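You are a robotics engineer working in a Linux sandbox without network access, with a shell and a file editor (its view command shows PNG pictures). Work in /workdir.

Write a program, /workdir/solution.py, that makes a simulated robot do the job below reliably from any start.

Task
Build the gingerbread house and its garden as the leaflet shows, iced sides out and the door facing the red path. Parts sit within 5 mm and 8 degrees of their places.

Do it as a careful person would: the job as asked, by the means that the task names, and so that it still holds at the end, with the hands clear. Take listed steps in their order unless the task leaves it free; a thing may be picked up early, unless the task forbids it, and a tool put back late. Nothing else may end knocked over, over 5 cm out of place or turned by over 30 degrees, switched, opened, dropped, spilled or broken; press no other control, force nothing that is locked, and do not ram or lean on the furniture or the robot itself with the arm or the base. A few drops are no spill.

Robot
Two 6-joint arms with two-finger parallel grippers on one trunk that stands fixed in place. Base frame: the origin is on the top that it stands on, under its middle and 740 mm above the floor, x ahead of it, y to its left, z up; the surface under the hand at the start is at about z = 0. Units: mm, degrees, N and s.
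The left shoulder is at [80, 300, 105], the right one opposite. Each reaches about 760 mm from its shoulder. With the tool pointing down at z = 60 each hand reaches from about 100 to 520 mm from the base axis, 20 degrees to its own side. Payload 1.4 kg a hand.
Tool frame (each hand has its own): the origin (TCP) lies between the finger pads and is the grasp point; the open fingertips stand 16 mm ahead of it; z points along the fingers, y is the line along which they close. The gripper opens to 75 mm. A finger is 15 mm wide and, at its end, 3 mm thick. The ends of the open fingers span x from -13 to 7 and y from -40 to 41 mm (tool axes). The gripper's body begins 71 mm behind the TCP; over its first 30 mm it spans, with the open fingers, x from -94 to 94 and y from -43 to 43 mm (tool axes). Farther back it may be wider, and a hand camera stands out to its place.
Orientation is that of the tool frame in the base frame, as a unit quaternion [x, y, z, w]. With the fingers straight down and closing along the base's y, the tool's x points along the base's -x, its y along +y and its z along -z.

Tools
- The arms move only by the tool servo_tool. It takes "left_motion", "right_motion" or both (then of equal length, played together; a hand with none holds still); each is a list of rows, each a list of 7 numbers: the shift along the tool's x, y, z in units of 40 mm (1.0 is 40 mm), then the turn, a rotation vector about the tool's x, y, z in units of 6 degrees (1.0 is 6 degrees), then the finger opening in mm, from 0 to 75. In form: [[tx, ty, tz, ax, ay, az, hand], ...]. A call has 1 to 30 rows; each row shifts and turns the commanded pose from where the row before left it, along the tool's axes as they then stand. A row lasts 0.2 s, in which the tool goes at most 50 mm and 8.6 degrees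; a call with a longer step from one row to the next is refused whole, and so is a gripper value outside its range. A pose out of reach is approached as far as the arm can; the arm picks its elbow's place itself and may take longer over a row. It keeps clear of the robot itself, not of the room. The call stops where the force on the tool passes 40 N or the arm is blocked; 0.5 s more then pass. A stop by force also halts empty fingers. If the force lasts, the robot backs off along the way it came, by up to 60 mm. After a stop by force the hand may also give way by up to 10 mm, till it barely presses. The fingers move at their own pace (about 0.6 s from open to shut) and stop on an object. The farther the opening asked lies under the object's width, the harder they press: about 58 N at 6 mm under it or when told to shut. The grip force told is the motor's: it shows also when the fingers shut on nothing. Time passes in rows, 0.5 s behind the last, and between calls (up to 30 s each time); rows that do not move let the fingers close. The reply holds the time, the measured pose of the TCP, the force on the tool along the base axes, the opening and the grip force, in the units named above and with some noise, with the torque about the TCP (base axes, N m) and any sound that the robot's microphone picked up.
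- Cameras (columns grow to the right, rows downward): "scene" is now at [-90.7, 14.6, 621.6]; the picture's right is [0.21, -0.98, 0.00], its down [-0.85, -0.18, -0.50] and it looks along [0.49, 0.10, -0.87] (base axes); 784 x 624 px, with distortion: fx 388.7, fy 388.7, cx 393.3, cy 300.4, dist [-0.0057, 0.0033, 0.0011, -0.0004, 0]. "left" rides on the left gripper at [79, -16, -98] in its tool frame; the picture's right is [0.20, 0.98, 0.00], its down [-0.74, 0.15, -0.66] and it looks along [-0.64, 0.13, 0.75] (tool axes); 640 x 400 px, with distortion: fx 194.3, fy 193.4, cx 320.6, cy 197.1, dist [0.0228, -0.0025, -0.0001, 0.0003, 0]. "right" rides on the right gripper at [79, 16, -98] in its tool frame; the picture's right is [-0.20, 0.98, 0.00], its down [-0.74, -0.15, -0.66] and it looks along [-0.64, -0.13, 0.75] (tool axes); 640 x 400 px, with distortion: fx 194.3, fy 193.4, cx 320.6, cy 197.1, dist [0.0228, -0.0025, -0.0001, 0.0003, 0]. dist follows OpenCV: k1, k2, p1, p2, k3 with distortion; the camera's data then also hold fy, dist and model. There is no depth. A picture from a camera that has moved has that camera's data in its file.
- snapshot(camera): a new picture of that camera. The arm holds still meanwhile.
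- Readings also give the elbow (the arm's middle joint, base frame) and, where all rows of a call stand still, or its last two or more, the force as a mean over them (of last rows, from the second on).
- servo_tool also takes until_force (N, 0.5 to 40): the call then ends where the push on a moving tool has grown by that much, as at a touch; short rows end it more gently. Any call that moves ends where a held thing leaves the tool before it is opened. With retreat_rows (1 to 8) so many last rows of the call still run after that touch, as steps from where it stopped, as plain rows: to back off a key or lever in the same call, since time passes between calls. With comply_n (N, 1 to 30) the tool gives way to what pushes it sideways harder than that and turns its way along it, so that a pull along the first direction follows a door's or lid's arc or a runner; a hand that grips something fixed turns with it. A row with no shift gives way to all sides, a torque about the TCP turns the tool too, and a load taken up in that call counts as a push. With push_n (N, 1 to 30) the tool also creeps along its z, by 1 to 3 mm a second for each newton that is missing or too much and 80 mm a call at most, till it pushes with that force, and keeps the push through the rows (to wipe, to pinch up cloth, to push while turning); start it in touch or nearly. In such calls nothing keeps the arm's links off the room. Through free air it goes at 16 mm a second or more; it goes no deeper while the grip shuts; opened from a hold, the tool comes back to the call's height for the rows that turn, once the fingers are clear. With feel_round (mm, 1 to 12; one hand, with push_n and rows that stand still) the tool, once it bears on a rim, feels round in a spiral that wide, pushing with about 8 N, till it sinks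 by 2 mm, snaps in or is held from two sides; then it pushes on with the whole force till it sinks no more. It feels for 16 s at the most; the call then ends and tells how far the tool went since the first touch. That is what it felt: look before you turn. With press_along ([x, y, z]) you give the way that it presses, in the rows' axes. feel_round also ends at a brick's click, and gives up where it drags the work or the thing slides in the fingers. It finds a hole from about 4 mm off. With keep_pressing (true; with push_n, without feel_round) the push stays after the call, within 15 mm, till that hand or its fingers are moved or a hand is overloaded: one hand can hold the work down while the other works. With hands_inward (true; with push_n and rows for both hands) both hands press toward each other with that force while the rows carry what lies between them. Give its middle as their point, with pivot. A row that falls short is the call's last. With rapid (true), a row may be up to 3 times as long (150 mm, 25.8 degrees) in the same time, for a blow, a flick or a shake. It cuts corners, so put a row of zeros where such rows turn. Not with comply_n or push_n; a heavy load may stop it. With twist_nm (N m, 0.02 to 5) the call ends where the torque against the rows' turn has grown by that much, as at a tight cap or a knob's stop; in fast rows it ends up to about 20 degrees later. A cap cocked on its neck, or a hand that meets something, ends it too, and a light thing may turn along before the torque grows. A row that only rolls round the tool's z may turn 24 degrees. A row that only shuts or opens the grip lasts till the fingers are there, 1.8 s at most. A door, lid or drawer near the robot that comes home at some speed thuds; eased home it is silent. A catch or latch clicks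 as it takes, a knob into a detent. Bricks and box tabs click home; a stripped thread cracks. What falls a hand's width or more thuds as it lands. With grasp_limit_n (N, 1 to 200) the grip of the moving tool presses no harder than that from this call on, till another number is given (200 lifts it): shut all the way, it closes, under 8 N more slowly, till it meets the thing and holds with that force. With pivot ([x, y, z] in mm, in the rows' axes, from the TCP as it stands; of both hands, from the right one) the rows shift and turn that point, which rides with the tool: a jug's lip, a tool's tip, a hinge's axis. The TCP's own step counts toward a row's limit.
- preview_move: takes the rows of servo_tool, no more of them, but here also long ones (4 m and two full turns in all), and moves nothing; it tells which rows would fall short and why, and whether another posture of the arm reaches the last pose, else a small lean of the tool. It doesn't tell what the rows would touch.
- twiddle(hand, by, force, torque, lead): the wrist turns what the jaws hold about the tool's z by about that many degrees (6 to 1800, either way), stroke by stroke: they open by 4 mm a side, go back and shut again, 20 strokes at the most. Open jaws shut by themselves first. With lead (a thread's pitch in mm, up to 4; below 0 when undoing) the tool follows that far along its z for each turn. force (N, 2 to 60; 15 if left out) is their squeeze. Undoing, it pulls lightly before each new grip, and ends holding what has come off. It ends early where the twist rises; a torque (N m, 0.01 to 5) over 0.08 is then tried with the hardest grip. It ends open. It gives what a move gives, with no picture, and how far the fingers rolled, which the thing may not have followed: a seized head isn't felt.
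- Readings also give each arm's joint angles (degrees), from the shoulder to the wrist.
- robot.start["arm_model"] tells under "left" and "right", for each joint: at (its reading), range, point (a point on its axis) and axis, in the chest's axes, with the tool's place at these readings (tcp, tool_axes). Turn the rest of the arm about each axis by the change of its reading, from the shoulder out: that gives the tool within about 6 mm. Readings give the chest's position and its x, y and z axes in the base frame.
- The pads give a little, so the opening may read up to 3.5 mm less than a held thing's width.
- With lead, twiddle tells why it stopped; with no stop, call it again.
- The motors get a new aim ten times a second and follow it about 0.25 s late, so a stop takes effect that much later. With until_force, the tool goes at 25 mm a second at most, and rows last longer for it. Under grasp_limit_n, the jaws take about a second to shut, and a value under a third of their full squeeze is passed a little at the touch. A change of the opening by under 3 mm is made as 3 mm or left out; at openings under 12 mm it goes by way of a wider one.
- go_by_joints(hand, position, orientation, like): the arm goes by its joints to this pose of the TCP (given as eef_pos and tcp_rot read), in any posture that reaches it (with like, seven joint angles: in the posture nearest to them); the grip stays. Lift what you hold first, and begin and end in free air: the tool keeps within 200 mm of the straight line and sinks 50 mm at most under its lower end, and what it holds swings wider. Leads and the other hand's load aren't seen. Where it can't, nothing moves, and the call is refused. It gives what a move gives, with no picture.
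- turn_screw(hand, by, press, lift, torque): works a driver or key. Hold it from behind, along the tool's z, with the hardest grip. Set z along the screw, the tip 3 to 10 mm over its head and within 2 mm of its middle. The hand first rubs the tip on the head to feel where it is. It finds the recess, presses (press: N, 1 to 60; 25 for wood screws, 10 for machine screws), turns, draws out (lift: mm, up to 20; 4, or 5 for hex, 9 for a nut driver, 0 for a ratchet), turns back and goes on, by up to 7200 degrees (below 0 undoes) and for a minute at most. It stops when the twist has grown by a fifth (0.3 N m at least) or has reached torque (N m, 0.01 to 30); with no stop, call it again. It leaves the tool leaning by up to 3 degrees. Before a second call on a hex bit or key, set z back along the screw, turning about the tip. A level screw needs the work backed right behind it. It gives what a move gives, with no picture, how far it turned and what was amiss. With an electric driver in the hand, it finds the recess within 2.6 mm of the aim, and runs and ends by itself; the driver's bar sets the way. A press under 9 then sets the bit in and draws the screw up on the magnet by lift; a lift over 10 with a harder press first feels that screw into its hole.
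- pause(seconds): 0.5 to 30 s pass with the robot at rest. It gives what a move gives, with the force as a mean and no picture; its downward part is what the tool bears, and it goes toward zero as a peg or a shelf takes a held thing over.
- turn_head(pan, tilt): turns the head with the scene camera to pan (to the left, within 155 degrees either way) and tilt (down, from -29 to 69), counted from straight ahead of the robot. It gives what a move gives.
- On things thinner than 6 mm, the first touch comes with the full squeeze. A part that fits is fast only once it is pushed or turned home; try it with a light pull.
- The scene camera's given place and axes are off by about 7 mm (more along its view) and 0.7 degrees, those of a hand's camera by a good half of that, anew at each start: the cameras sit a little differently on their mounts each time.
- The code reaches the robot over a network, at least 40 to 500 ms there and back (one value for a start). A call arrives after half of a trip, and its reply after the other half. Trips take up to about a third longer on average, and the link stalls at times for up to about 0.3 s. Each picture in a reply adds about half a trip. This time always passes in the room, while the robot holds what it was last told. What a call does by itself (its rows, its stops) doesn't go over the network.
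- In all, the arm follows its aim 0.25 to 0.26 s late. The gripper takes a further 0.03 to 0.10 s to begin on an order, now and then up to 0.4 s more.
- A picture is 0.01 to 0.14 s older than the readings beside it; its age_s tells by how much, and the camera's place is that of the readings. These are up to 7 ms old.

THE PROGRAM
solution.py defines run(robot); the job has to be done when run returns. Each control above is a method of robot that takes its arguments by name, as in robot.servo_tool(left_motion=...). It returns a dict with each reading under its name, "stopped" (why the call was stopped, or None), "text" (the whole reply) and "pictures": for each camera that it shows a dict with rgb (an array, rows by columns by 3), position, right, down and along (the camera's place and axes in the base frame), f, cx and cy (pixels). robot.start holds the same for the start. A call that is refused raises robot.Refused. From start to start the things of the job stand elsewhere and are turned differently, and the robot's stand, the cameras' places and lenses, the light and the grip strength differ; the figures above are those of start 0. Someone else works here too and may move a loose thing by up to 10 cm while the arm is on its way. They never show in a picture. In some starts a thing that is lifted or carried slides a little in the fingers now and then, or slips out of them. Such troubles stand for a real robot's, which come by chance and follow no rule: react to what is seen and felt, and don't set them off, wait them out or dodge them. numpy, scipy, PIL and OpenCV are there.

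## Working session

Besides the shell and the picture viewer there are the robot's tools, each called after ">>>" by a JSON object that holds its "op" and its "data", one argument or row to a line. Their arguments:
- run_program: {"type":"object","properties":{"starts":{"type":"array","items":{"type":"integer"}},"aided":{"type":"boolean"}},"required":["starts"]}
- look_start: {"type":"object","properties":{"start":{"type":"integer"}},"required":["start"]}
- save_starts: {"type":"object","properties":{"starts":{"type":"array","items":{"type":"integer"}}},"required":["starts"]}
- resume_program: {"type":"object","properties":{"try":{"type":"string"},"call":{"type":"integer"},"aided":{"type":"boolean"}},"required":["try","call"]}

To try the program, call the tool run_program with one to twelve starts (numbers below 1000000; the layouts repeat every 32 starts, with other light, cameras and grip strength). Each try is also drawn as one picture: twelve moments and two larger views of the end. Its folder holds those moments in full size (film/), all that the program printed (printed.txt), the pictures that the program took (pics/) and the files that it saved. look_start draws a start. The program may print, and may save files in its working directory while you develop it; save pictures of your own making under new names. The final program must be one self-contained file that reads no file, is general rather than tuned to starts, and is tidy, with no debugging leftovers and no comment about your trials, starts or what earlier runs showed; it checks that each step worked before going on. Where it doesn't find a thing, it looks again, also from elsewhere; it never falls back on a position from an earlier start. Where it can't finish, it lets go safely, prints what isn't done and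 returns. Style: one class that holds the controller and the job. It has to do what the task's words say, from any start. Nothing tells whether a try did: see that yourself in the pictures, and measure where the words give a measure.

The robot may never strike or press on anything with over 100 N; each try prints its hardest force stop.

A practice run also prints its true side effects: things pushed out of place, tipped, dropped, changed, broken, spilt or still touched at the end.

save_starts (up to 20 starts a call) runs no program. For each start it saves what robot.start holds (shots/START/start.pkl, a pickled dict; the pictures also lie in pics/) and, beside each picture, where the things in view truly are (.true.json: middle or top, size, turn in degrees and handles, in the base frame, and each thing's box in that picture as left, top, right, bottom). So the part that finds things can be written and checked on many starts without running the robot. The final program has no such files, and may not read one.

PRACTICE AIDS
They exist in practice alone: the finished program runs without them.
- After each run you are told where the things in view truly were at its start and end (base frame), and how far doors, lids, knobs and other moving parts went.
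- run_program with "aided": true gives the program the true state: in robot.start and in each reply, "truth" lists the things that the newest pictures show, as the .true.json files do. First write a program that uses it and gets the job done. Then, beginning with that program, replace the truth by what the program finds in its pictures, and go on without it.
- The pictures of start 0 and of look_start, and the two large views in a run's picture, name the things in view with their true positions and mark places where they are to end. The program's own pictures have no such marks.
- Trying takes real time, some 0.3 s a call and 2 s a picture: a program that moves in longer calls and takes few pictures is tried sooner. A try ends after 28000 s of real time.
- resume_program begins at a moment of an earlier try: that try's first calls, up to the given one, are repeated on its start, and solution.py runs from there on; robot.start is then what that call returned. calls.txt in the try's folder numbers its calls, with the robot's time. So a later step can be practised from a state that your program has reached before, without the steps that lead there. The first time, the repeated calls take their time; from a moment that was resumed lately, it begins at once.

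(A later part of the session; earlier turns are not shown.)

```bash
cd /workdir; sed -n 92,180p src/2_shapes.py; cat src/3_vision.py
```

```text
    corner, field = distance_field(outline, holes)
    return [Record(frame=np.eye(4), corner=corner, field=field, span=(low, high))], np.concatenate(edges)


def lathe(profile, colour):
    """A profile of (radius, z), given from the bottom up, turned about z."""
    profile = np.asarray(profile, float)
    points, along, out = trace(profile, 2.0, closed=False)
    normals = np.cross(unit(np.diff(np.c_[profile, np.zeros(len(profile))], axis=0)), UP)
    rims = np.c_[profile, np.zeros(len(profile))][1:-1]
    kinds = np.where(dot(normals[:-1], normals[1:]) < 0.8, FOLD, ROUND)
    side = edge_samples(points, along, out @ spin("y", 7.5)[:3, :3], out @ spin("y", -7.5)[:3, :3], ROUND, colour, 2.0)
    rings = edge_samples(rims, UP, normals[:-1], normals[1:], kinds, colour, rims[:, 0] * 15 * DEGREE)
    edges = [moved_edges(spin("z", angle) @ UPRIGHT, np.concatenate([side, rings])) for angle in range(0, 360, 15)]
    corner, field = distance_field(mirrored(profile))
    return [Record(frame=np.eye(4), corner=corner, field=field, span=None)], np.concatenate(edges)


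def icing(lines, z):
    """White lines on the face at z, which looks away from z = 0."""
    traces = [trace(line, 2.5, closed=False) for line in lines]
    face = UP * np.sign(z)
    return [], np.concatenate([edge_samples(p + UP * z, t, face, face, LINE, "white", 2.5, n) for p, t, n in traces])


def shape(*pieces, frame=np.eye(4)):
    """Joins pieces (solids, edges), all moved by frame."""
    solids = [Record(**{**vars(solid), "frame": solid.frame @ inverse(frame)}) for piece in pieces for solid in piece[0]]
    edges = moved_edges(frame, np.concatenate([piece[1] for piece in pieces]))
    body = edges["point"][edges["kind"] != LINE]
    hull = body[np.sort(np.unique(np.round(body / 6), axis=0, return_index=True)[1])]
    return Record(solids=solids, edges=edges, hull=hull, low=body.min(0), high=body.max(0))


def surface_distance(form, points):
    """Signed distance of points, given in the shape's frame, from its surface."""
    nearest = np.full(points.shape[:-1], np.inf)
    for solid in form.solids:
        local = apply(solid.frame, points)
        flat = local[..., :2] if solid.span else np.stack([length(local[..., :2]), local[..., 2]], -1)
        cells = (flat - solid.corner) / CELL
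        inner = np.clip(cells, 0, np.array(solid.field.shape[::-1]) - 1)
        index = (inner + 0.5).astype(int)
        distance = solid.field[index[..., 1], index[..., 0]] + length(cells - inner) * CELL
        if solid.span:
            beyond = np.maximum(solid.span[0] - local[..., 2], local[..., 2] - solid.span[1])
            distance = np.where((distance > 0) & (beyond > 0), np.hypot(distance, beyond), np.maximum(distance, beyond))
        nearest = np.minimum(nearest, distance)
    return nearest


def blocks_sight(form, eye, points, depth):
    """Which points the shape hides from the eye (all in its frame); the sight line has to run that deep in it."""
    rays = eye - points
    reach = length(rays)
    rays = rays / reach[:, None] + 1e-9
    ends = (np.stack([form.low - 1, form.high + 1])[:, None] - points) / rays
    enter, leave = np.maximum(ends.min(0).max(1), 1.8), np.minimum(ends.max(0).min(1), reach)
    crossing = np.flatnonzero(enter < leave)
    hidden = np.zeros(len(points), bool)
    if len(crossing):
        ranges = np.linspace(enter[crossing], leave[crossing], 14)
        hidden[crossing] = surface_distance(form, points[crossing] + ranges[..., None] * rays[crossing]).min(0) < -depth
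    return hidden


def window(x, z, size):
    h = size / 2
    return [[(x + k, z - h), (x + k, z + h)] for k in (-h, 0, h)] + [[(x - h, z + k), (x + h, z + k)] for k in (-h, 0, h)]


def plate(half, colour, lines=(), both_sides=True):
    """A biscuit standing in the x-z plane with its shoulders at z = 0; its iced side looks along -y."""
    iced = [icing(lines, z) for z in ((3.3, -3.3) if both_sides else (3.3,)) if len(lines)]
    return shape(prism(mirrored(half), -3, 3, colour), *iced, frame=UPRIGHT)


def jaw_shape(opening):
    """The edges of both fingers' front halves, in the tool frame."""
    z, rear, inner, outer = FINGER[:5].T
    front = np.full(5, FINGER_FRONT)
    corners = [np.c_[x, y + opening / 2, z] for x, y in ((rear, inner), (front, inner), (front, outer), (rear, outer))]
    edges = []
    for k in range(4):
        ring = [corner[k:k + 2] for corner in corners]
        normals = [unit(np.cross(b[0] - a[0], a[0] - a[1])) for a, b in zip(ring, ring[1:] + ring[:1])]
        for j in range(3):
            points = np.linspace(*ring[j], 11)[1:-1]
            edges.append(edge_samples(points, unit(points[1] - points[0]), normals[j - 1], normals[j], OUTLINE, "black", 2))
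# ---------------------------------------------------------------- pictures

CHANNEL_MIX = np.array([[0.33, 0.33, 0.33], [1.3, -1.3, 0], [0, 0.5, -0.5]], np.float32)
OUTLINE_BIAS = 0.35  # pixels by which a whole outline may look too wide or too narrow
HAND_LENS = dict(focal=np.full(2, 194.0), centre=np.array([320, 200]), distortion=np.zeros(5), size=np.array([640, 400]))


def make_view(picture, camera):
    image = cv2.GaussianBlur(np.asarray(picture["rgb"], np.float32), (0, 0), 0.6)
    focal = np.array([picture["f"], picture.get("fy", picture["f"])])
    return Record(camera=camera, image=image, log=np.log(cv2.GaussianBlur(image, (0, 0), 0.6) + 12), maps={},
                  focal=focal, centre=np.array([picture["cx"], picture["cy"]]), size=np.array(image.shape[1::-1]),
                  distortion=np.asarray(picture.get("dist", np.zeros(5)), float))


def halved(view):
    """The view at half its resolution, for things that fill it."""
    if "half" not in view.maps:
        picture = dict(rgb=cv2.resize(view.image, None, fx=0.5, fy=0.5, interpolation=cv2.INTER_AREA), dist=view.distortion,
                       **dict(zip(("f", "fy", "cx", "cy"), np.r_[view.focal, view.centre - 0.5] / 2)))
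        view.maps["half"] = make_view(picture, view.camera)
    return view.maps["half"]


def picture_pose(picture):
    pose = shift(*picture["position"])
    pose[:3, :3] = Rotation.from_matrix(np.transpose([picture[k] for k in ("right", "down", "along")])).as_matrix()
    return pose


def project(view, points):
    x, y = np.moveaxis(np.clip(points[..., :2] / np.maximum(points[..., 2:], 1e-3), -2.4, 2.4), -1, 0)
    k1, k2, p1, p2, k3 = view.distortion
    r = x * x + y * y
    gain = 1 + r * (k1 + r * (k2 + r * k3))
    bent = [x * gain + 2 * p1 * x * y + p2 * (r + 2 * x * x), y * gain + p1 * (r + 2 * y * y) + 2 * p2 * x * y]
    return np.stack(bent, -1) * view.focal + view.centre


def sight_lines(view, pixels):
    matrix = np.array([[view.focal[0], 0, view.centre[0]], [0, view.focal[1], view.centre[1]], [0, 0, 1]])
    flat = cv2.undistortPoints(np.asarray(pixels, float).reshape(-1, 1, 2), matrix, view.distortion).reshape(-1, 2)
    return np.c_[flat, np.ones(len(flat))]


def in_picture(view, points, border=5):
    pixels = project(view, points)
    inside = (pixels > border) & (pixels < view.size - 1 - border)
    return inside.all(-1) & (points[..., 2] > 25)


def sample(image, pixels):
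    return cv2.remap(image, pixels.astype(np.float32), None, cv2.INTER_LINEAR, borderMode=cv2.BORDER_REPLICATE)


def linearise(view, pose, edges):
    """Pixels of edge samples, their outward normals, their pixels per mm, and the pixels' slopes by the twist."""
    points = apply(pose, edges["point"])
    pixels = project(view, points)
    slopes = np.stack([project(view, points + 0.1 * axis) - pixels for axis in pose[:3, :3].T], -1) / 0.1
    along, out = (np.einsum("nij,nj->ni", slopes, edges[name]) for name in ("along", "out"))
    normals = unit(along[:, ::-1] * [1, -1])
    normals *= np.where(dot(normals, out) < 0, -1, 1)[:, None]
    return pixels, normals, length(along), np.concatenate([slopes, np.cross(edges["point"][:, None], slopes)], -1)


def facing_edges(view, pose, edges, most):
    """The edge samples that a camera could see, spread evenly over the picture; silhouettes become OUTLINE."""
    sight = inverse(pose)[:3, 3] - edges["point"]
    scale = view.focal[0] / length(sight)
    sight = unit(sight)
    face, flank, kind = dot(edges["face"], sight), dot(edges["flank"], sight), edges["kind"]
    silhouette = (face > 0) != (flank > 0)
    shows = np.select([kind == MARK, kind == LINE, kind == FOLD],
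                      [face > 0.02, face * scale > 0.3, silhouette | (np.minimum(face, flank) * scale > 0.45)], silhouette)
    shows &= in_picture(view, apply(pose, edges["point"]))
    edges, sight, silhouette = edges[shows], sight[shows], silhouette[shows]
    smooth = edges["kind"] == ROUND
    edges["along"][smooth] = unit(np.cross(edges["out"][smooth], sight[smooth]))
    edges["kind"][silhouette | (edges["kind"] == MARK)] = OUTLINE
    share = np.minimum(linearise(view, pose, edges)[2] * edges["step"] / 2.5, 1)
    share *= min(1, most / (share.sum() + 1))
    return edges[np.diff(np.floor(np.cumsum(share)), prepend=0) > 0]


def gradient(image):
    return np.stack([cv2.Sobel(image, -1, 1, 0), cv2.Sobel(image, -1, 0, 1)], -1) / 8


def response_map(view, key, blur):
    """Two channels per pixel: a colour's unit gradient, the doubled direction of any edge, or white lines."""
    if (key, blur) not in view.maps:
        if blur:
            response = cv2.GaussianBlur(response_map(view, key, 0), (0, 0), blur)
        elif key == "line":
            ridge = cv2.morphologyEx(view.log[..., 2].copy(), cv2.MORPH_TOPHAT, np.ones((7, 7), np.uint8))
            ridge = 1.3 * ridge ** 2 / (ridge ** 2 + 0.1) - 0.15
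            response = np.dstack([ridge, ridge])
        elif key == "any":
            gx, gy = np.moveaxis(gradient(view.log @ CHANNEL_MIX.T), -1, 0)
            xx, yy, xy = dot(gx, gx), dot(gy, gy), dot(gx, gy)
            response = np.dstack([xx - yy, 2 * xy]) / (xx + yy + 0.05 ** 2)[..., None]
        else:
            slope = gradient(view.log @ CONTRAST_WEIGHTS[key].astype(np.float32))
            response = slope / np.sqrt(dot(slope, slope) + 0.07 ** 2)[..., None]
        view.maps[key, blur] = response
    return view.maps[key, blur]


def edge_score(view, edges, normals, pixels, blur):
    """The mean response at the pixels (guesses x samples x 2) for each guess."""
    kind = edges["kind"]
    doubled = np.c_[normals[:, 0] ** 2 - normals[:, 1] ** 2, 2 * normals[:, 0] * normals[:, 1]]
    groups = [("any", kind != LINE, 0.45 * doubled), ("line", kind == LINE, np.full_like(normals, 0.5))]
    groups += [(c, (kind == OUTLINE) & (edges["colour"] == c), -0.7 * normals) for c in np.unique(edges["colour"])]
    score = np.zeros(len(pixels))
    for key, chosen, weights in groups:
        if chosen.any():
            values = sample(response_map(view, key, blur), pixels[:, chosen])
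            score += values.reshape(len(pixels), -1) @ weights[chosen].ravel().astype(np.float32)
    return score / len(edges)


def search_edges(view, pose, root, edges, random):
    """A coarse-to-fine random search for the best state; the twist is root @ state, the prior a unit Gaussian."""
    best, elite = np.zeros(6), np.zeros((1, 6))
    blur, first = None, True
    while blur != 0.7:
        pixels, normals, _, slopes = linearise(view, pose @ from_twist(root @ best), edges)
        slopes = slopes @ root
        _, gains, axes = np.linalg.svd(np.einsum("ni,nij->nj", normals, slopes), full_matrices=False)
        gains /= np.sqrt(len(edges))
        if blur is None:
            blur = next((b for b in (5.6, 2.8, 1.4) if gains[0] > 2.2 * b), 0.7)
        else:
            blur /= 2
        for reach in (2.0, 1.0):
            width = np.minimum(0.5, reach * blur / (gains + 1e-6)) / 2 if not first else np.full(6, 1.2)
            guesses = elite[random.integers(len(elite), size=1500 if first else 500)]
            guesses = np.vstack([elite, guesses + random.normal(size=guesses.shape) * width @ axes])
            moved = (guesses - best) @ slopes.reshape(-1, 6).T + pixels.ravel()
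            scores = edge_score(view, edges, normals, moved.reshape(len(guesses), -1, 2), blur)
            elite = guesses[np.argsort(0.004 * dot(guesses, guesses) / (0.3 + blur) - scores)[:12]]
            first = False
        best = elite[0]
    return best


def measure_edges(view, edges, pixels, normals, reach):
    """Offset along its normal and strength (0 to 1) of the likeliest edge near each sample."""
    steps = np.arange(-7, 7.1, 0.5)
    lines = pixels[:, None] + steps[:, None] * normals[:, None]
    profile = np.mean([sample(view.image, lines + k * (normals[:, ::-1] * [1, -1])[:, None]) for k in (-1, 0, 1)], 0)
    profile = profile / (profile[:, 9:-9].mean(1, keepdims=True) + 12)
    beside = {k: profile[:, 6 + k:len(steps) - 6 + k] for k in range(-6, 7)}
    slope = beside[1] - beside[-1]
    signed = -dot(slope, CONTRAST_WEIGHTS[edges["colour"]][:, None])
    unsigned = length(slope @ CHANNEL_MIX.T)
    outline = np.maximum(signed, 0) + 0.6 * unsigned * np.clip(1.6 + signed / (0.5 * unsigned + 0.02), 0.1, 1)
    ridge = sum(beside[0] + beside[1] / 2 + beside[-1] / 2 - beside[k] - beside[-k] for k in (3, 6))[..., 1:].mean(-1) / 7
    kind = edges["kind"][:, None]
    response = np.select([kind == OUTLINE, kind == LINE], [outline, np.maximum(ridge, 0)], 0.6 * unsigned)
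    before, here, after = response[:, :-2], response[:, 1:-1], response[:, 2:]
    offsets = steps[7:-7] + 0.25 * np.clip((after - before) / np.maximum(2 * here - before - after, 1e-6), -1, 1)
    strength = here ** 2 / (here ** 2 + 0.05 ** 2) * ((here >= before) & (here > after))
    choice = np.arange(len(edges)), np.argmax(strength * here ** 0.3 * np.exp(-0.5 * (offsets / reach) ** 2), 1)
    return offsets[choice], strength[choice]


def fit_edges(view, pose, root, visible, strains, random):
    """Fits a shape, seen at about this pose, to the picture; visible(pose) gives the edge samples in sight. The
    shape may be off by about each of the strains (3 x 3)."""
    edges = visible(pose)
    if len(edges) < 12:
        return None
    state = np.r_[search_edges(view, pose, root, edges[::len(edges) // 160 + 1], random), np.zeros(len(strains) + 1)]
    for step, reach in enumerate((2.0, 1.5, 1.2, 1.0, 1.0)):
        now = pose @ from_twist(root @ state[:6])
        if step in (0, 2):
            edges = visible(now)
            if len(edges) < 12:
                return None
        pixels, normals, _, slopes = linearise(view, now, edges)
        slopes = np.einsum("ni,nij->nj", normals, slopes)
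        faults = np.c_[OUTLINE_BIAS * (edges["kind"] == OUTLINE), dot(edges["point"] @ strains, slopes[:, :3]).T]
        offsets, strength = measure_edges(view, edges, pixels + normals * (faults @ state[6:, None]), normals, reach)
        share = np.where(edges["kind"] == FOLD, 0.5, 1.0)
        white, change = np.c_[slopes @ root, faults], 0 * state
        for _ in range(3):
            weights = share * strength / (1 + ((offsets - white @ change) / (0.6 * reach)) ** 2) ** 2
            weights *= min(1, 50 / len(edges)) / 0.4 ** 2
            change = np.linalg.solve(white.T * weights @ white + np.eye(len(state)), white.T @ (weights * offsets) - state)
        state = state + change
    hits = strength * np.exp(-0.5 * ((offsets - white @ change) / 0.7) ** 2)
    shared = slopes.T * weights @ faults
    information = slopes.T * weights @ slopes
    information -= shared @ np.linalg.solve(faults.T * weights @ faults + np.eye(len(strains) + 1), shared.T)
    return Record(twist=root @ state[:6], information=information, edges=edges, hits=hits, faults=state[6:],
                  quality=share @ hits / share.sum(), evidence=share @ (hits - 0.4) - 0.25 * state @ state)


# Log ratios of red to green and of green to blue, in white light.
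TINTS = {"yellow": (0.23, 1.15), "orange": (0.56, 0.84), "red": (1.08, 0.04), "pink": (0.43, -0.13),
         "green": (-0.6, 0.56), "purple": (0.56, -0.66), "ginger": (0.48, 0.38), "table": (0.3, 0.54),
         "knot": (0.36, 0.7), "tray": (0.24, 0.34), "white": (0, 0), "cream": (0.14, 0.14)}


def tinted(view, tint):
    """A mask of the pixels that have that tint."""
    if "tints" not in view.maps:
        ratios = -np.diff(np.log(view.image / view.camera.white + 0.05), axis=-1)
        view.maps["tints"] = cdist(ratios.reshape(-1, 2) * [1.6, 1], np.array(list(TINTS.values())) * [1.6, 1]).argmin(1)
    mask = (view.maps["tints"] == list(TINTS).index(tint)).reshape(view.image.shape[:2]).astype(np.uint8)
    return cv2.morphologyEx(cv2.morphologyEx(mask, cv2.MORPH_OPEN, np.ones((2, 2))), cv2.MORPH_CLOSE, np.ones((5, 5)))


def blobs(view, tint):
    """Middles and areas, in pixels, of the patches of that tint."""
    _, _, stats, middles = cv2.connectedComponentsWithStats(tinted(view, tint))
    return middles[1:], stats[1:, cv2.CC_STAT_AREA]


def behind_balls(eye, points, balls):
    rays = points - eye
    centres = balls[:, :3] - eye
    nearest = np.clip(unit(rays) @ centres.T, 0, length(rays)[:, None] - 1)
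    gaps = dot(centres, centres) - 2 * nearest * (unit(rays) @ centres.T) + nearest ** 2
    return (gaps < (balls[:, 3] + 0.6) ** 2).any(1)
```

```bash
cd /workdir; cat src/5_filter.py
```

```text
# ---------------------------------------------------------------- the controller and the job

# An arm's errors, per joint: offset, sag per N m, change over the range, play; then the twist of its foot.
JOINT_PLAY = np.array([0.16, 0.07, 0.07, 0.12, 0.2, 0.15])
ARM_SPREAD = np.diag(np.r_[np.r_[[1, 1, 1.2, 2.8, 1.8, 3.3], [0.01, 0.08, 0.15, 0.6, 1.5, 2], [0.3] * 6, JOINT_PLAY] ** 2,
                           np.diag(spread(1.5, 0.2))])
USUAL_ERRORS = np.r_[np.zeros(6), [0, 0.05, 0.08, 0.25, 0.5, 0], np.zeros(18)]
JOINT_MIDDLE = np.array([0.0, 25, 75, 60, 0, 0])
FIT_FLOOR = spread(0.12, 0.15)
ON_TABLE = spread((1, 1, 0.02), (0.01, 0.01, 0.4))
IN_SLOT = spread((0.8, 0.7, 0.3), (1.5, 0.4, 0.9))
IN_JAWS = spread((1, 0.1, 1), (0.2, 1.6, 0.2))
LOOSE_IN_SEAT = spread((1, 1, 3), (5, 5, 2))
ASTRAY = spread(3, 5)
SEEN_WELL = 0.52
SIZE_DOUBT = {"board": 0.0005, "jaws": 0.0, "lollipop": 0.025, "gumdrop": 0.025, "stick": 0.015}
PAD_GIVE = 0.8
ROW_UNITS = np.r_[[40.0] * 3, [6 * DEGREE] * 3]
DITHER = np.array([0.95, 1.8, -2.2, 1.7, 1.5, 1.3])
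ROOMY, SNUG = 16.0, 8.0  # by how much the jaws open wider than the part
HOVER, POISE = 20.0, 5.0  # heights over a seat's mouth at which a part arrives and is lined up
LEAST_ROOM, LEAST_GAP = 1.8, -1.5
SHOULDER, SHOULDER_LAG = np.eye(6)[1], 0.6
PARK = np.array([50.0, -20, 100, 70, 0, 0])


class Trouble(Exception):
    """A step did not work out as it should."""


class Hemmed(Trouble):
    """An arm has no clear way to its goal, and has not moved."""


class Builder:
    def __init__(self, robot):
        self.robot = robot
        self.random = np.random.default_rng(0)
        self.covariance = np.zeros((0, 0))
        self.frames, self.things, self.parts, self.arms = [], [], [], {}
        for hand, side in SIDES.items():
            joints = read_joints(hand, robot.start)
            arm = self.add_frame(hand, None, ARM_SPREAD, side=side, errors=USUAL_ERRORS.copy(), joints=joints,
                                 command=joints, opening=75.0, width=75.0, held=None, span=None, parked=False, trust=0.0,
                                 way_back=None, witness=False)
            arm.camera = self.add_frame(hand, arm, spread((3, 3.5, 4.5), 0.45), CAMERA_MOUNTS[hand], white=None)
            arm.jaws = self.add_frame("jaws", arm, spread(0.25, 0.4), slack=None)
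            self.arms[hand] = arm
        self.head = self.add_frame("head", None, spread(1e-3, 1e-3))
        self.scene = self.add_frame("scene", self.head, spread((5, 5, 9), 0.7), white=None)
        self.board = self.add_thing("board", slack=9 * ON_TABLE)
        self.trays = {name: self.add_thing("tray", slack=9 * ON_TABLE) for name in STOCK}
        self.tops = [self.board, *self.trays.values()]
        self.seats = leaflet_seats(self.board)
        self.surroundings, self.gaze, self.slots = [], None, []
        for name, tray in self.trays.items():
            for form, pose in STOCK[name]:
                part = self.add_part(form)
                part.station, part.slack = station(tray, pose, TAB, form=form, part=part), 4 * IN_SLOT
                self.slots.append(part.station)
                self.reset(part, tray, pose, 2 * IN_SLOT)
        for form in LOOSE:
            self.add_part(form)

    # ------------------------------------------------------------ what is where

    def add_frame(self, name, parent, covariance, pose=np.eye(4), errors=None, **more):
        """Adds an arm, a camera or a thing to the filter; its error is a twist in its own frame."""
        start = len(self.covariance)
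        frame = Record(name=name, parent=parent, pose=pose, errors=errors, at=slice(start, start + len(covariance)), **more)
        self.covariance = np.pad(self.covariance, (0, len(covariance)))
        self.frames.append(frame)
        self.loosen(frame, covariance)
        return frame

    def add_thing(self, form, slack):
        """Slack is how far the thing may have slid when it is not quite where it was."""
        thing = self.add_frame(form, None, slack, shape=SHAPES[form], slack=slack, found=False)
        self.things.append(thing)
        return thing

    def add_part(self, form):
        part = self.add_thing(form, slack=ASTRAY)
        vars(part).update(kind=KINDS[form], station=None, looks=0, setbacks=0, berth=0.0, ghost=False, spare=ROOMY)
        self.parts.append(part)
        return part

    def loosen(self, frame, covariance):
        self.covariance[frame.at, frame.at] += covariance

    def reset(self, frame, parent, pose, covariance):
        """Forgets a thing's pose and takes this one, relative to the parent."""
        frame.parent, frame.pose = parent, pose
        self.covariance[frame.at] = self.covariance[:, frame.at] = 0
        self.loosen(frame, covariance)

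    def remap(self, frame, mapping):
        self.covariance[frame.at] = mapping @ self.covariance
        self.covariance[:, frame.at] = self.covariance @ mapping.T

    def attach(self, frame, parent, turn=np.eye(4)):
        """Lets a thing move with another parent from now on; a turn of its symmetry may rename its axes."""
        world = self.where(frame) @ turn
        self.remap(frame, adjoint(inverse(world)) @ (self.twists(frame) - self.twists(parent)))
        frame.parent, frame.pose = parent, inverse(self.where(parent)) @ world

    def error_basis(self, arm, joints):
        terms = (np.ones(6), gravity_torques(arm.side, joints), (joints - JOINT_MIDDLE) / 50, np.ones(6))
        return np.hstack([np.diag(term) for term in terms])

    def joint_error(self, arm, joints):
        return self.error_basis(arm, joints) @ arm.errors[:24]

    def arm_pose(self, arm, joints):
        return from_twist(arm.errors[24:]) @ tool_pose(arm.side, joints + self.joint_error(arm, joints))

    def aim(self, arm, pose):
        """The joint readings at which the tool truly has this pose."""
        joints = solve_joints(arm.side, inverse(from_twist(arm.errors[24:])) @ pose)
        return joints - self.joint_error(arm, joints - self.joint_error(arm, joints))

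    def where(self, frame):
        if frame is None:
            return np.eye(4)
        if frame.errors is None:
            return self.where(frame.parent) @ frame.pose
        return self.arm_pose(frame, frame.joints)

    def twists(self, frame):
        """How each of the filter's errors moves the frame, as twists in the base frame."""
        if frame is None:
            return np.zeros((6, len(self.covariance)))
        matrix = self.twists(frame.parent)
        if frame.errors is None:
            matrix[:, frame.at] = adjoint(self.where(frame))
        else:
            by_joint = joint_twists(frame.side, frame.joints) @ self.error_basis(frame, frame.joints)
            matrix[:, frame.at] = np.hstack([by_joint, np.eye(6)])
        return matrix

    def relative_errors(self, frame, reference):
        """How each of the filter's errors moves the frame against the reference, in the frame's axes."""
        return adjoint(inverse(self.where(frame))) @ (self.twists(frame) - self.twists(reference))

    def doubt(self, frame, reference):
        mapping = self.relative_errors(frame, reference)
        return mapping @ self.covariance @ mapping.T + 1e-12 * np.eye(6)

    def correct(self, frame, reference, twist, information):
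        """Takes in that the frame is best estimated as off by this twist, with that much new information."""
        shared = self.covariance @ self.relative_errors(frame, reference).T
        prior = self.doubt(frame, reference)
        change = shared @ np.linalg.solve(prior, twist)
        self.covariance -= shared @ np.linalg.solve(np.eye(6) + information @ prior, information) @ shared.T
        self.covariance = (self.covariance + self.covariance.T) / 2
        for other in self.frames:
            if other.errors is None:
                other.pose = other.pose @ from_twist(change[other.at])
            else:
                other.errors = other.errors + change[other.at]

    def constrain(self, frame, reference, slopes, errors, deviation):
        """Takes in that these errors, which change with the frame's twist by the slopes, are about zero."""
        information = slopes.T @ slopes / deviation ** 2
        total = np.linalg.inv(self.doubt(frame, reference)) + information
        self.correct(frame, reference, np.linalg.solve(total, -slopes.T @ errors / deviation ** 2), information)

    def track_arm(self, arm, joints):
        """Takes new joint readings; the play of the joints is known less the farther they have moved."""
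        kept = np.exp(-np.abs(joints - arm.joints).max() / 12)
        play = slice(arm.at.start + 18, arm.at.start + 24)
        self.covariance[play] *= kept
        self.covariance[:, play] *= kept
        self.covariance[play, play] += np.diag((1 - kept ** 2) * JOINT_PLAY ** 2)
        arm.errors[18:24] *= kept
        arm.joints = joints

    def known(self):
        return [thing for thing in self.things if thing.found]

    def middle(self, thing):
        return apply(self.where(thing), (thing.shape.low + thing.shape.high) / 2)[0]

    def ground(self, points):
        """The height of the table, board or tray under each point."""
        heights = np.zeros(points.shape[:-1])
        for top in self.tops:
            pose = self.where(top)
            over = (np.abs(apply(inverse(pose), points)[..., :2]) < top.shape.high[:2]).all(-1)
            heights[over] = pose[2, 3]
        return heights

    # ------------------------------------------------------------ seeing

    def take_view(self, camera):
        picture = self.robot.snapshot(camera=camera.name)["pictures"][camera.name]
        view = make_view(picture, camera)
        if camera is self.scene:
            self.head.pose = picture_pose(picture)
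        else:
            arm = camera.parent
            self.track_arm(arm, solve_joints(arm.side, picture_pose(picture) @ inverse(CAMERA_MOUNTS[arm.name])))
            arm.jaws.shape = jaw_shape(arm.width)
            self.observe(view, arm.jaws)
        return view

    def arm_balls(self, arm):
        hand = carried(self.where(arm), hand_balls(arm.side, arm.width))
        return np.vstack([hand, link_balls(arm.side, arm.joints)])

    def obstruction(self, view, thing):
        """A test for which points (base frame) are hidden by the robot or by things other than this one."""
        eye = self.where(view.camera)[:3, 3]
        balls = np.vstack([POLE_BALLS] + [self.arm_balls(arm) for arm in self.arms.values() if arm.jaws is not thing])
        balls = balls[length(balls[:, :3] - eye) > balls[:, 3] + 45]
        others = [(other.shape, inverse(self.where(other))) for other in self.known() if other is not thing]

        def hidden(points):
            blocked = behind_balls(eye, points, balls)
            for form, local in others:
                blocked |= blocks_sight(form, (local @ np.r_[eye, 1])[:3], apply(local, points), -0.3)
            return blocked | (points[:, 2] < -2)
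        return hidden

    def edges_in_sight(self, view, thing):
        """A function from the thing's pose in the camera's frame to those of its edge samples that show. A held
        thing is narrower along the jaws' way."""
        camera, hidden, form = self.where(view.camera), self.obstruction(view, thing), thing.shape
        for arm in self.arms.values():
            if arm.held is thing:
                squeeze = np.diag([1, min(1, (arm.width + PAD_GIVE) / arm.span), 1, 1])
                form = shape((form.solids, form.edges), frame=inverse(thing.pose) @ squeeze @ thing.pose)

        def visible(pose):
            edges = facing_edges(view, pose, form.edges, 400)
            edges = edges[~blocks_sight(form, inverse(pose)[:3, 3], edges["point"], 0.6)]
            return edges[~hidden(apply(camera @ pose, edges["point"]))]
        return visible

    def fit(self, view, thing, slack=0.0):
        """Fits the thing's edges to the picture, within what is known of its pose; changes nothing."""
        root = np.linalg.cholesky(self.doubt(thing, view.camera) + slack)
        pose = inverse(self.where(view.camera)) @ self.where(thing)
        strains = [SIZE_DOUBT.get(thing.name.split()[-1], 0.005) * np.eye(3)]
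        if any(arm.held is thing for arm in self.arms.values()):
            strains.append(0.015 * np.outer(thing.pose[1, :3], thing.pose[1, :3]))
        if thing.name == "roof" and pose[2, 3] < 150:
            view = halved(view)
        result = fit_edges(view, pose, root, self.edges_in_sight(view, thing), np.array(strains), self.random)
        if result:
            result.slack = slack
        return result

    def accept(self, view, thing, result):
        self.loosen(thing, result.slack)
        information = result.information @ np.linalg.inv(np.eye(6) + FIT_FLOOR @ result.information)
        self.correct(thing, view.camera, result.twist, information)
        if thing is self.board and view.camera.white is None:
            snow = np.c_[self.random.uniform(-100, 100, (400, 2)), np.zeros(400)]
            snow = apply(inverse(self.where(view.camera)) @ self.where(thing), snow)
            colours = sample(view.image, project(view, snow[in_picture(view, snow)])[None])[0]
            view.camera.white = np.median(colours[colours[:, 2] >= np.percentile(colours[:, 2], 70)], 0)

    def observe(self, view, thing):
        """Updates the thing from the picture. True if it was seen, False if it is missing, None if out of sight."""
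        result = self.fit(view, thing)
        if result is None:
            return None
        slid = thing.slack is not None and self.fit(view, thing, thing.slack)
        if slid and slid.evidence > result.evidence + 3 + 0.04 * len(result.edges):
            result = slid
        if result.quality > SEEN_WELL:
            self.accept(view, thing, result)
        return bool(result.quality > SEEN_WELL)

    def look(self, camera, *things):
        """Takes a picture and updates the things from it in turn; tells what was seen of the last."""
        view = self.take_view(camera)
        return [self.observe(view, thing) for thing in things if thing and thing.found][-1]
```

```bash
cd /workdir; cat src/6_find.py
```

```text
    # ------------------------------------------------------------ finding things

    def scan(self, view, thing, guesses, covariance, least):
        """Tries the thing at each guessed pose, and takes the best fit if it has that much evidence."""
        before, best = (thing.parent, thing.pose, self.covariance.copy()), None
        for guess in guesses:
            self.reset(thing, None, guess, covariance)
            result = self.fit(view, thing)
            if result and result.quality > SEEN_WELL and result.evidence > (best.evidence if best else least):
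                best, best.guess = result, guess
        thing.parent, thing.pose, self.covariance = before
        if best:
            self.reset(thing, None, best.guess, covariance)
            self.accept(view, thing, best)
            thing.found = True
        return best is not None

    def locate(self, view, top, guesses, covariance):
        """Looks for the board or a tray with the parts that stand on it, unless it shows where it was."""
        bare, load = top.shape, [part for part in self.parts if part.parent is top]
        top.shape = group([(bare, np.eye(4))] + [(part.shape, part.pose) for part in load])
        for part in load:
            part.found = False
        still = top.found and self.fit(view, top, top.slack)
        if not top.found or still and still.quality < 0.45 and len(still.edges) > 100:
            self.scan(view, top, guesses, covariance, 45 if top is self.board else 30)
        top.shape = bare
        for part in load:
            part.found = top.found

    def patches(self, view, part):
        """Places on the table, board or trays where the picture shows a patch of the part's tint and size."""
        camera, kind_ = self.where(view.camera), part.kind
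        middles, areas = blobs(view, kind_.tint)
        middles, areas = middles[areas > 8], areas[areas > 8]
        if not len(areas):
            return []
        eye, rays = camera[:3, 3], sight_lines(view, middles) @ camera[:3, :3].T
        height = apply(kind_.rests[0], kind_.mark)[0, 2]
        depths = (height + BOARD_TOP - eye[2]) / np.minimum(rays[:, 2], -1e-3)
        ground = self.ground(eye + depths[:, None] * rays)
        depths = (height + ground - eye[2]) / np.minimum(rays[:, 2], -1e-3)
        spots = eye + depths[:, None] * rays
        misfit = np.abs(np.log(areas * (depths / view.focal[0]) ** 2 / length(rays) / kind_.patch))
        free = self.clearance(np.c_[spots, np.zeros(len(spots))][:, None], self.obstacles(part)) > 1
        good = (misfit < 1.1) & free & (spots[:, 0] > -30) & (spots[:, 0] < 740) & (np.abs(spots[:, 1]) < 900)
        good &= ~self.obstruction(view, part)(spots - height * UP + 3 * UP)
        return [np.r_[spots[k, :2], ground[k]] for k in np.argsort(misfit) if good[k]][:4]

    def spot(self, view, part, nearby=False):
        """Looks for a part that lies loose anywhere in the picture, or only near where it is thought to be."""
        spots = [p for p in self.patches(view, part) if not nearby or length(p - self.middle(part)) < 60]
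        guesses = [shift(*p) @ turn @ rest for p in spots for rest in part.kind.rests for turn in SPINS[::2]]
        if nearby or part.ghost:  # It may still stand in its slot, leaning.
            guesses += list(self.where(part) @ spin("x", [0, 0, 0, 18, -18]))
        seen = self.scan(view, part, guesses, spread(5, 9), least=3)
        if seen:
            part.station, part.slack, part.looks, part.ghost = None, ASTRAY, 0, False
        return seen

    def viewpoints(self, arm, target, distances, count, elevation=40):
        """Joint readings, clear of everything, at which the hand's camera has the target ahead of the fingers."""
        def draw(low, high):
            return self.random.uniform(low, high, count)
        pan = np.degrees(np.arctan2(target[1] - 300 * arm.side, target[0] - 60))
        turns = spin("z", pan + draw(-25, 25)) @ spin("y", draw(-50, 0)) @ spin("x", draw(-30, 30)) @ spin("z", draw(-100, 100))
        cameras = turns @ POINT_DOWN @ arm.camera.pose
        sights = unit(np.c_[draw(-0.4, 0.4), draw(-0.65, -0.2), np.ones(count)]) * draw(*distances)[:, None]
        cameras[:, :3, 3] = target - np.einsum("nij,nj->ni", cameras[:, :3, :3], sights)
        cameras = cameras[unit(cameras[:, :3, 3] - target)[:, 2] > np.sin(elevation * DEGREE)]
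        joints = solve_joints(arm.side, cameras @ inverse(arm.camera.pose)) - self.joint_error(arm, arm.joints)
        joints = joints[joint_room(joints) > 8][:250]
        joints = joints[tool_pose(arm.side, joints)[:, 2, 3] > 75]
        return joints[self.arm_clearance(arm, joints) > 32] if len(joints) else joints

    def gain(self, arm, joints, thing):
        """How much a picture from these joint readings would tell about the thing."""
        now, arm.joints = arm.joints, joints
        view = Record(camera=arm.camera, **HAND_LENS)
        pose = inverse(self.where(arm.camera)) @ self.where(thing)
        edges, doubt = self.edges_in_sight(view, thing)(pose), self.doubt(thing, arm.camera)
        arm.joints = now
        _, normals, _, slopes = linearise(view, pose, edges)
        slopes = np.einsum("ni,nij->nj", normals, slopes) * min(1, 60 / (len(edges) + 1)) ** 0.5
        return np.linalg.slogdet(np.eye(6) + 3 * slopes.T @ slopes @ doubt)[1] + 2 * np.log(len(edges) + 1)

    def face(self, arm, thing, nearest=130.0, elevation=35):
        """Moves the hand to where its camera learns most about the thing. False if it cannot get there."""
        if thing is not self.other(arm).held:
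            self.make_room(arm)
        for widen in (1, 1.5, 2):
            choices = self.viewpoints(arm, self.middle(thing), np.array([1, 1.65]) * nearest * widen, 2000, elevation)[:24]
            if len(choices):
                merits = [self.gain(arm, q, thing) - np.abs(q - arm.joints).max() / 60 for q in choices]
                if self.reaches(arm, choices[np.argmax(merits)]):
                    return True
        return False

    def reaches(self, arm, viewpoint):
        try:
            self.travel(arm, viewpoint)
        except Hemmed:
            return False
        return True

    def other(self, arm):
        return self.arms["right" if arm.side > 0 else "left"]

    def nearer_arm(self, point):
        return self.arms["left" if point[1] > 0 else "right"]

    def rest_on_ground(self, part):
        """Takes in that a loose part touches the table, the board or a tray."""
        pose, points = self.where(part), part.shape.edges["point"]
        world = apply(pose, points)
        grounds = self.ground(world + [[(7, 7, 0)], [(7, -7, 0)], [(-7, 7, 0)], [(-7, -7, 0)]])
        for heights, sign in ((world[:, 2] - grounds.min(0), -1), (world[:, 2] - grounds.max(0), 1)):
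            lowest = np.argmin(heights)
            if -0.3 < sign * heights[lowest] < 8:
                slopes = np.r_[pose[2, :3], np.cross(points[lowest], pose[2, :3])]
                return self.constrain(part, None, slopes[None], heights[[lowest]], 0.5)

    def tell_ends(self, view, part, lead):
        """Turns a gumdrop end over end in the filter if the pictures speak for it; returns by how much they do."""
        fits = []
        for _ in range(2):
            fits.append(self.fit(view, part, ASTRAY / 9))
            self.attach(part, part.parent, END_OVER_END)
        lead += fits[0].evidence - fits[1].evidence if all(fits) else 0
        if lead < 0:
            self.attach(part, part.parent, END_OVER_END)
        return abs(lead)

    def inspect(self, part):
        """Learns a loose part's pose from close by, or finds that it is not there."""
        arm, misses = self.nearer_arm(self.middle(part)), 0
        lead = 0 if "gumdrop" in part.name else np.inf
        for _ in range(6):
            if not self.face(arm, part, max(110, length(part.shape.high - part.shape.low) * 0.8)):
                break
            view = self.take_view(arm.camera)
            if part.looks and self.observe(view, part) or self.spot(view, part, nearby=True):
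                part.looks += 1
                lead = lead if lead > 12 else self.tell_ends(view, part, lead)
            elif misses:
                part.found = False
                raise Trouble(f"the {part.name} is not where it was seen")
            else:
                misses = 1
            if part.looks >= 3 and lead > 5:
                break
        self.rest_on_ground(part)

    def search_views(self, near):
        """Pictures from the head, and then from both hands over the table, beginning near a point."""
        for arm in self.arms.values():
            self.park(arm)
        for y in sorted((-450, 0, 450), key=lambda y: abs(y - near[1])):
            yield self.overview(y)
        board = self.where(self.board)[1, 3] if self.board.found else 0
        targets = [np.array([x, board + y, 0]) for x in (150, 370, 590) for y in range(-560, 561, 224)]
        for target in sorted(targets, key=lambda p: length(p - near)) if self.surroundings else ():
            arm = self.nearer_arm(target)
            self.make_room(arm)
            choices = self.viewpoints(arm, target, (230, 400), 3000)
            if len(choices):
                eyes = (tool_pose(arm.side, choices) @ arm.camera.pose)[:, :3, 3]
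                if self.reaches(arm, choices[np.argmax(unit(eyes - target)[:, 2])]):
                    yield self.take_view(arm.camera)

    def search(self, parts):
        """Looks around till these parts are found."""
        for view in self.search_views(self.middle(parts[0])):
            if view.camera.white is not None and all([part.found or self.spot(view, part) for part in parts]):
                return
        raise Trouble("cannot find the " + ", ".join(part.name for part in parts if not part.found))

    def overview(self, y):
        """A picture from the head, turned to that side of the table."""
        if y != self.gaze:
            pan, tilt = np.degrees([np.arctan2(y, 420), np.arctan2(620, np.hypot(420, y))])
            self.read(self.robot.turn_head(pan=float(pan), tilt=float(tilt)))
            self.gaze = y
        return self.take_view(self.scene)

    def loose_parts(self):
        return [part for part in self.parts if part.parent is None]

    def find_board_and_trays(self):
        for view in self.search_views(np.zeros(3)):
            guesses = [shift(335, y, BOARD_TOP) @ spin("z", yaw) for y in range(-360, 361, 60) for yaw in (-9, 9)]
            self.locate(view, self.board, guesses, spread((28, 25, 0.3), (0.1, 0.1, 6)))
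            for name, side in (("tray", -1), ("rack", 1)) if self.board.found else ():
                guesses = [shift(x, self.where(self.board)[1, 3] + side * y, TRAY_TOP)
                           for x in (295, 330, 365) for y in range(250, 401, 30)]
                self.locate(view, self.trays[name], guesses, spread((15, 12, 0.3), (0.1, 0.1, 5)))
            if all(top.found for top in self.tops):
                return
        raise Trouble("cannot find the board and both trays")

    def review(self):
        """Checks from the head that nothing has been moved, and looks for what has."""
        view = self.overview(round(self.where(self.board)[1, 3] / 150) * 150)
        for top in self.tops:
            guesses = [shift(x, y, 0) @ self.where(top) @ spin("z", yaw)
                       for x in range(-90, 91, 45) for y in range(-90, 91, 45) for yaw in (-14, 0, 14)]
            self.locate(view, top, guesses, spread((18, 18, 0.3), (0.1, 0.1, 6)))
        for part in self.loose_parts():
            part.found = part.found and not self.has_gone(view, part)
        for part in self.loose_parts():
            part.found or self.spot(view, part)

    def has_gone(self, view, part):
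        """Whether a loose part's place is in plain sight, with no patch of its tint there."""
        centre = apply(self.where(part), part.kind.mark)
        around = centre + 14 * np.array([(1, 0, 0), (-1, 0, 0), (0, 1, 0), (0, -1, 0), (0, 0, 0)]) + 3 * UP
        local = apply(inverse(self.where(view.camera)), around)
        if self.obstruction(view, part)(around).any() or not in_picture(view, local).all():
            return False
        pixels = np.argwhere(tinted(view, part.kind.tint))[:, ::-1]
        return (length(pixels - project(view, local[-1])) < 17 * view.focal[0] / local[-1, 2]).sum() < 6

    def survey(self):
        """Finds everything, and learns the errors of arms and cameras from close views of the board and trays."""
        for arm in self.arms.values():
            self.glide(arm, shift(-15, 0, 45) @ self.where(arm) @ spin("y", -15))
        self.find_board_and_trays()
        self.surroundings = [(SHAPES[form], self.where(self.trays["tray"]) @ pose) for form, pose in SURROUNDINGS.items()]
        for view in itertools.islice(self.search_views(np.zeros(3)), 3):
            for part in self.loose_parts():
                part.found or self.spot(view, part)
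        for arm, name in zip(self.arms.values(), ("rack", "tray")):
            stock = [part for part in self.parts if part.parent is self.trays[name]]
            for thing in [self.board] * 4 + [stock[0], stock[3], stock[-1 if name == "rack" else 6]]:
                if self.face(arm, thing, 170):
                    self.look(arm.camera, *([thing] if thing is self.board else stock))
```

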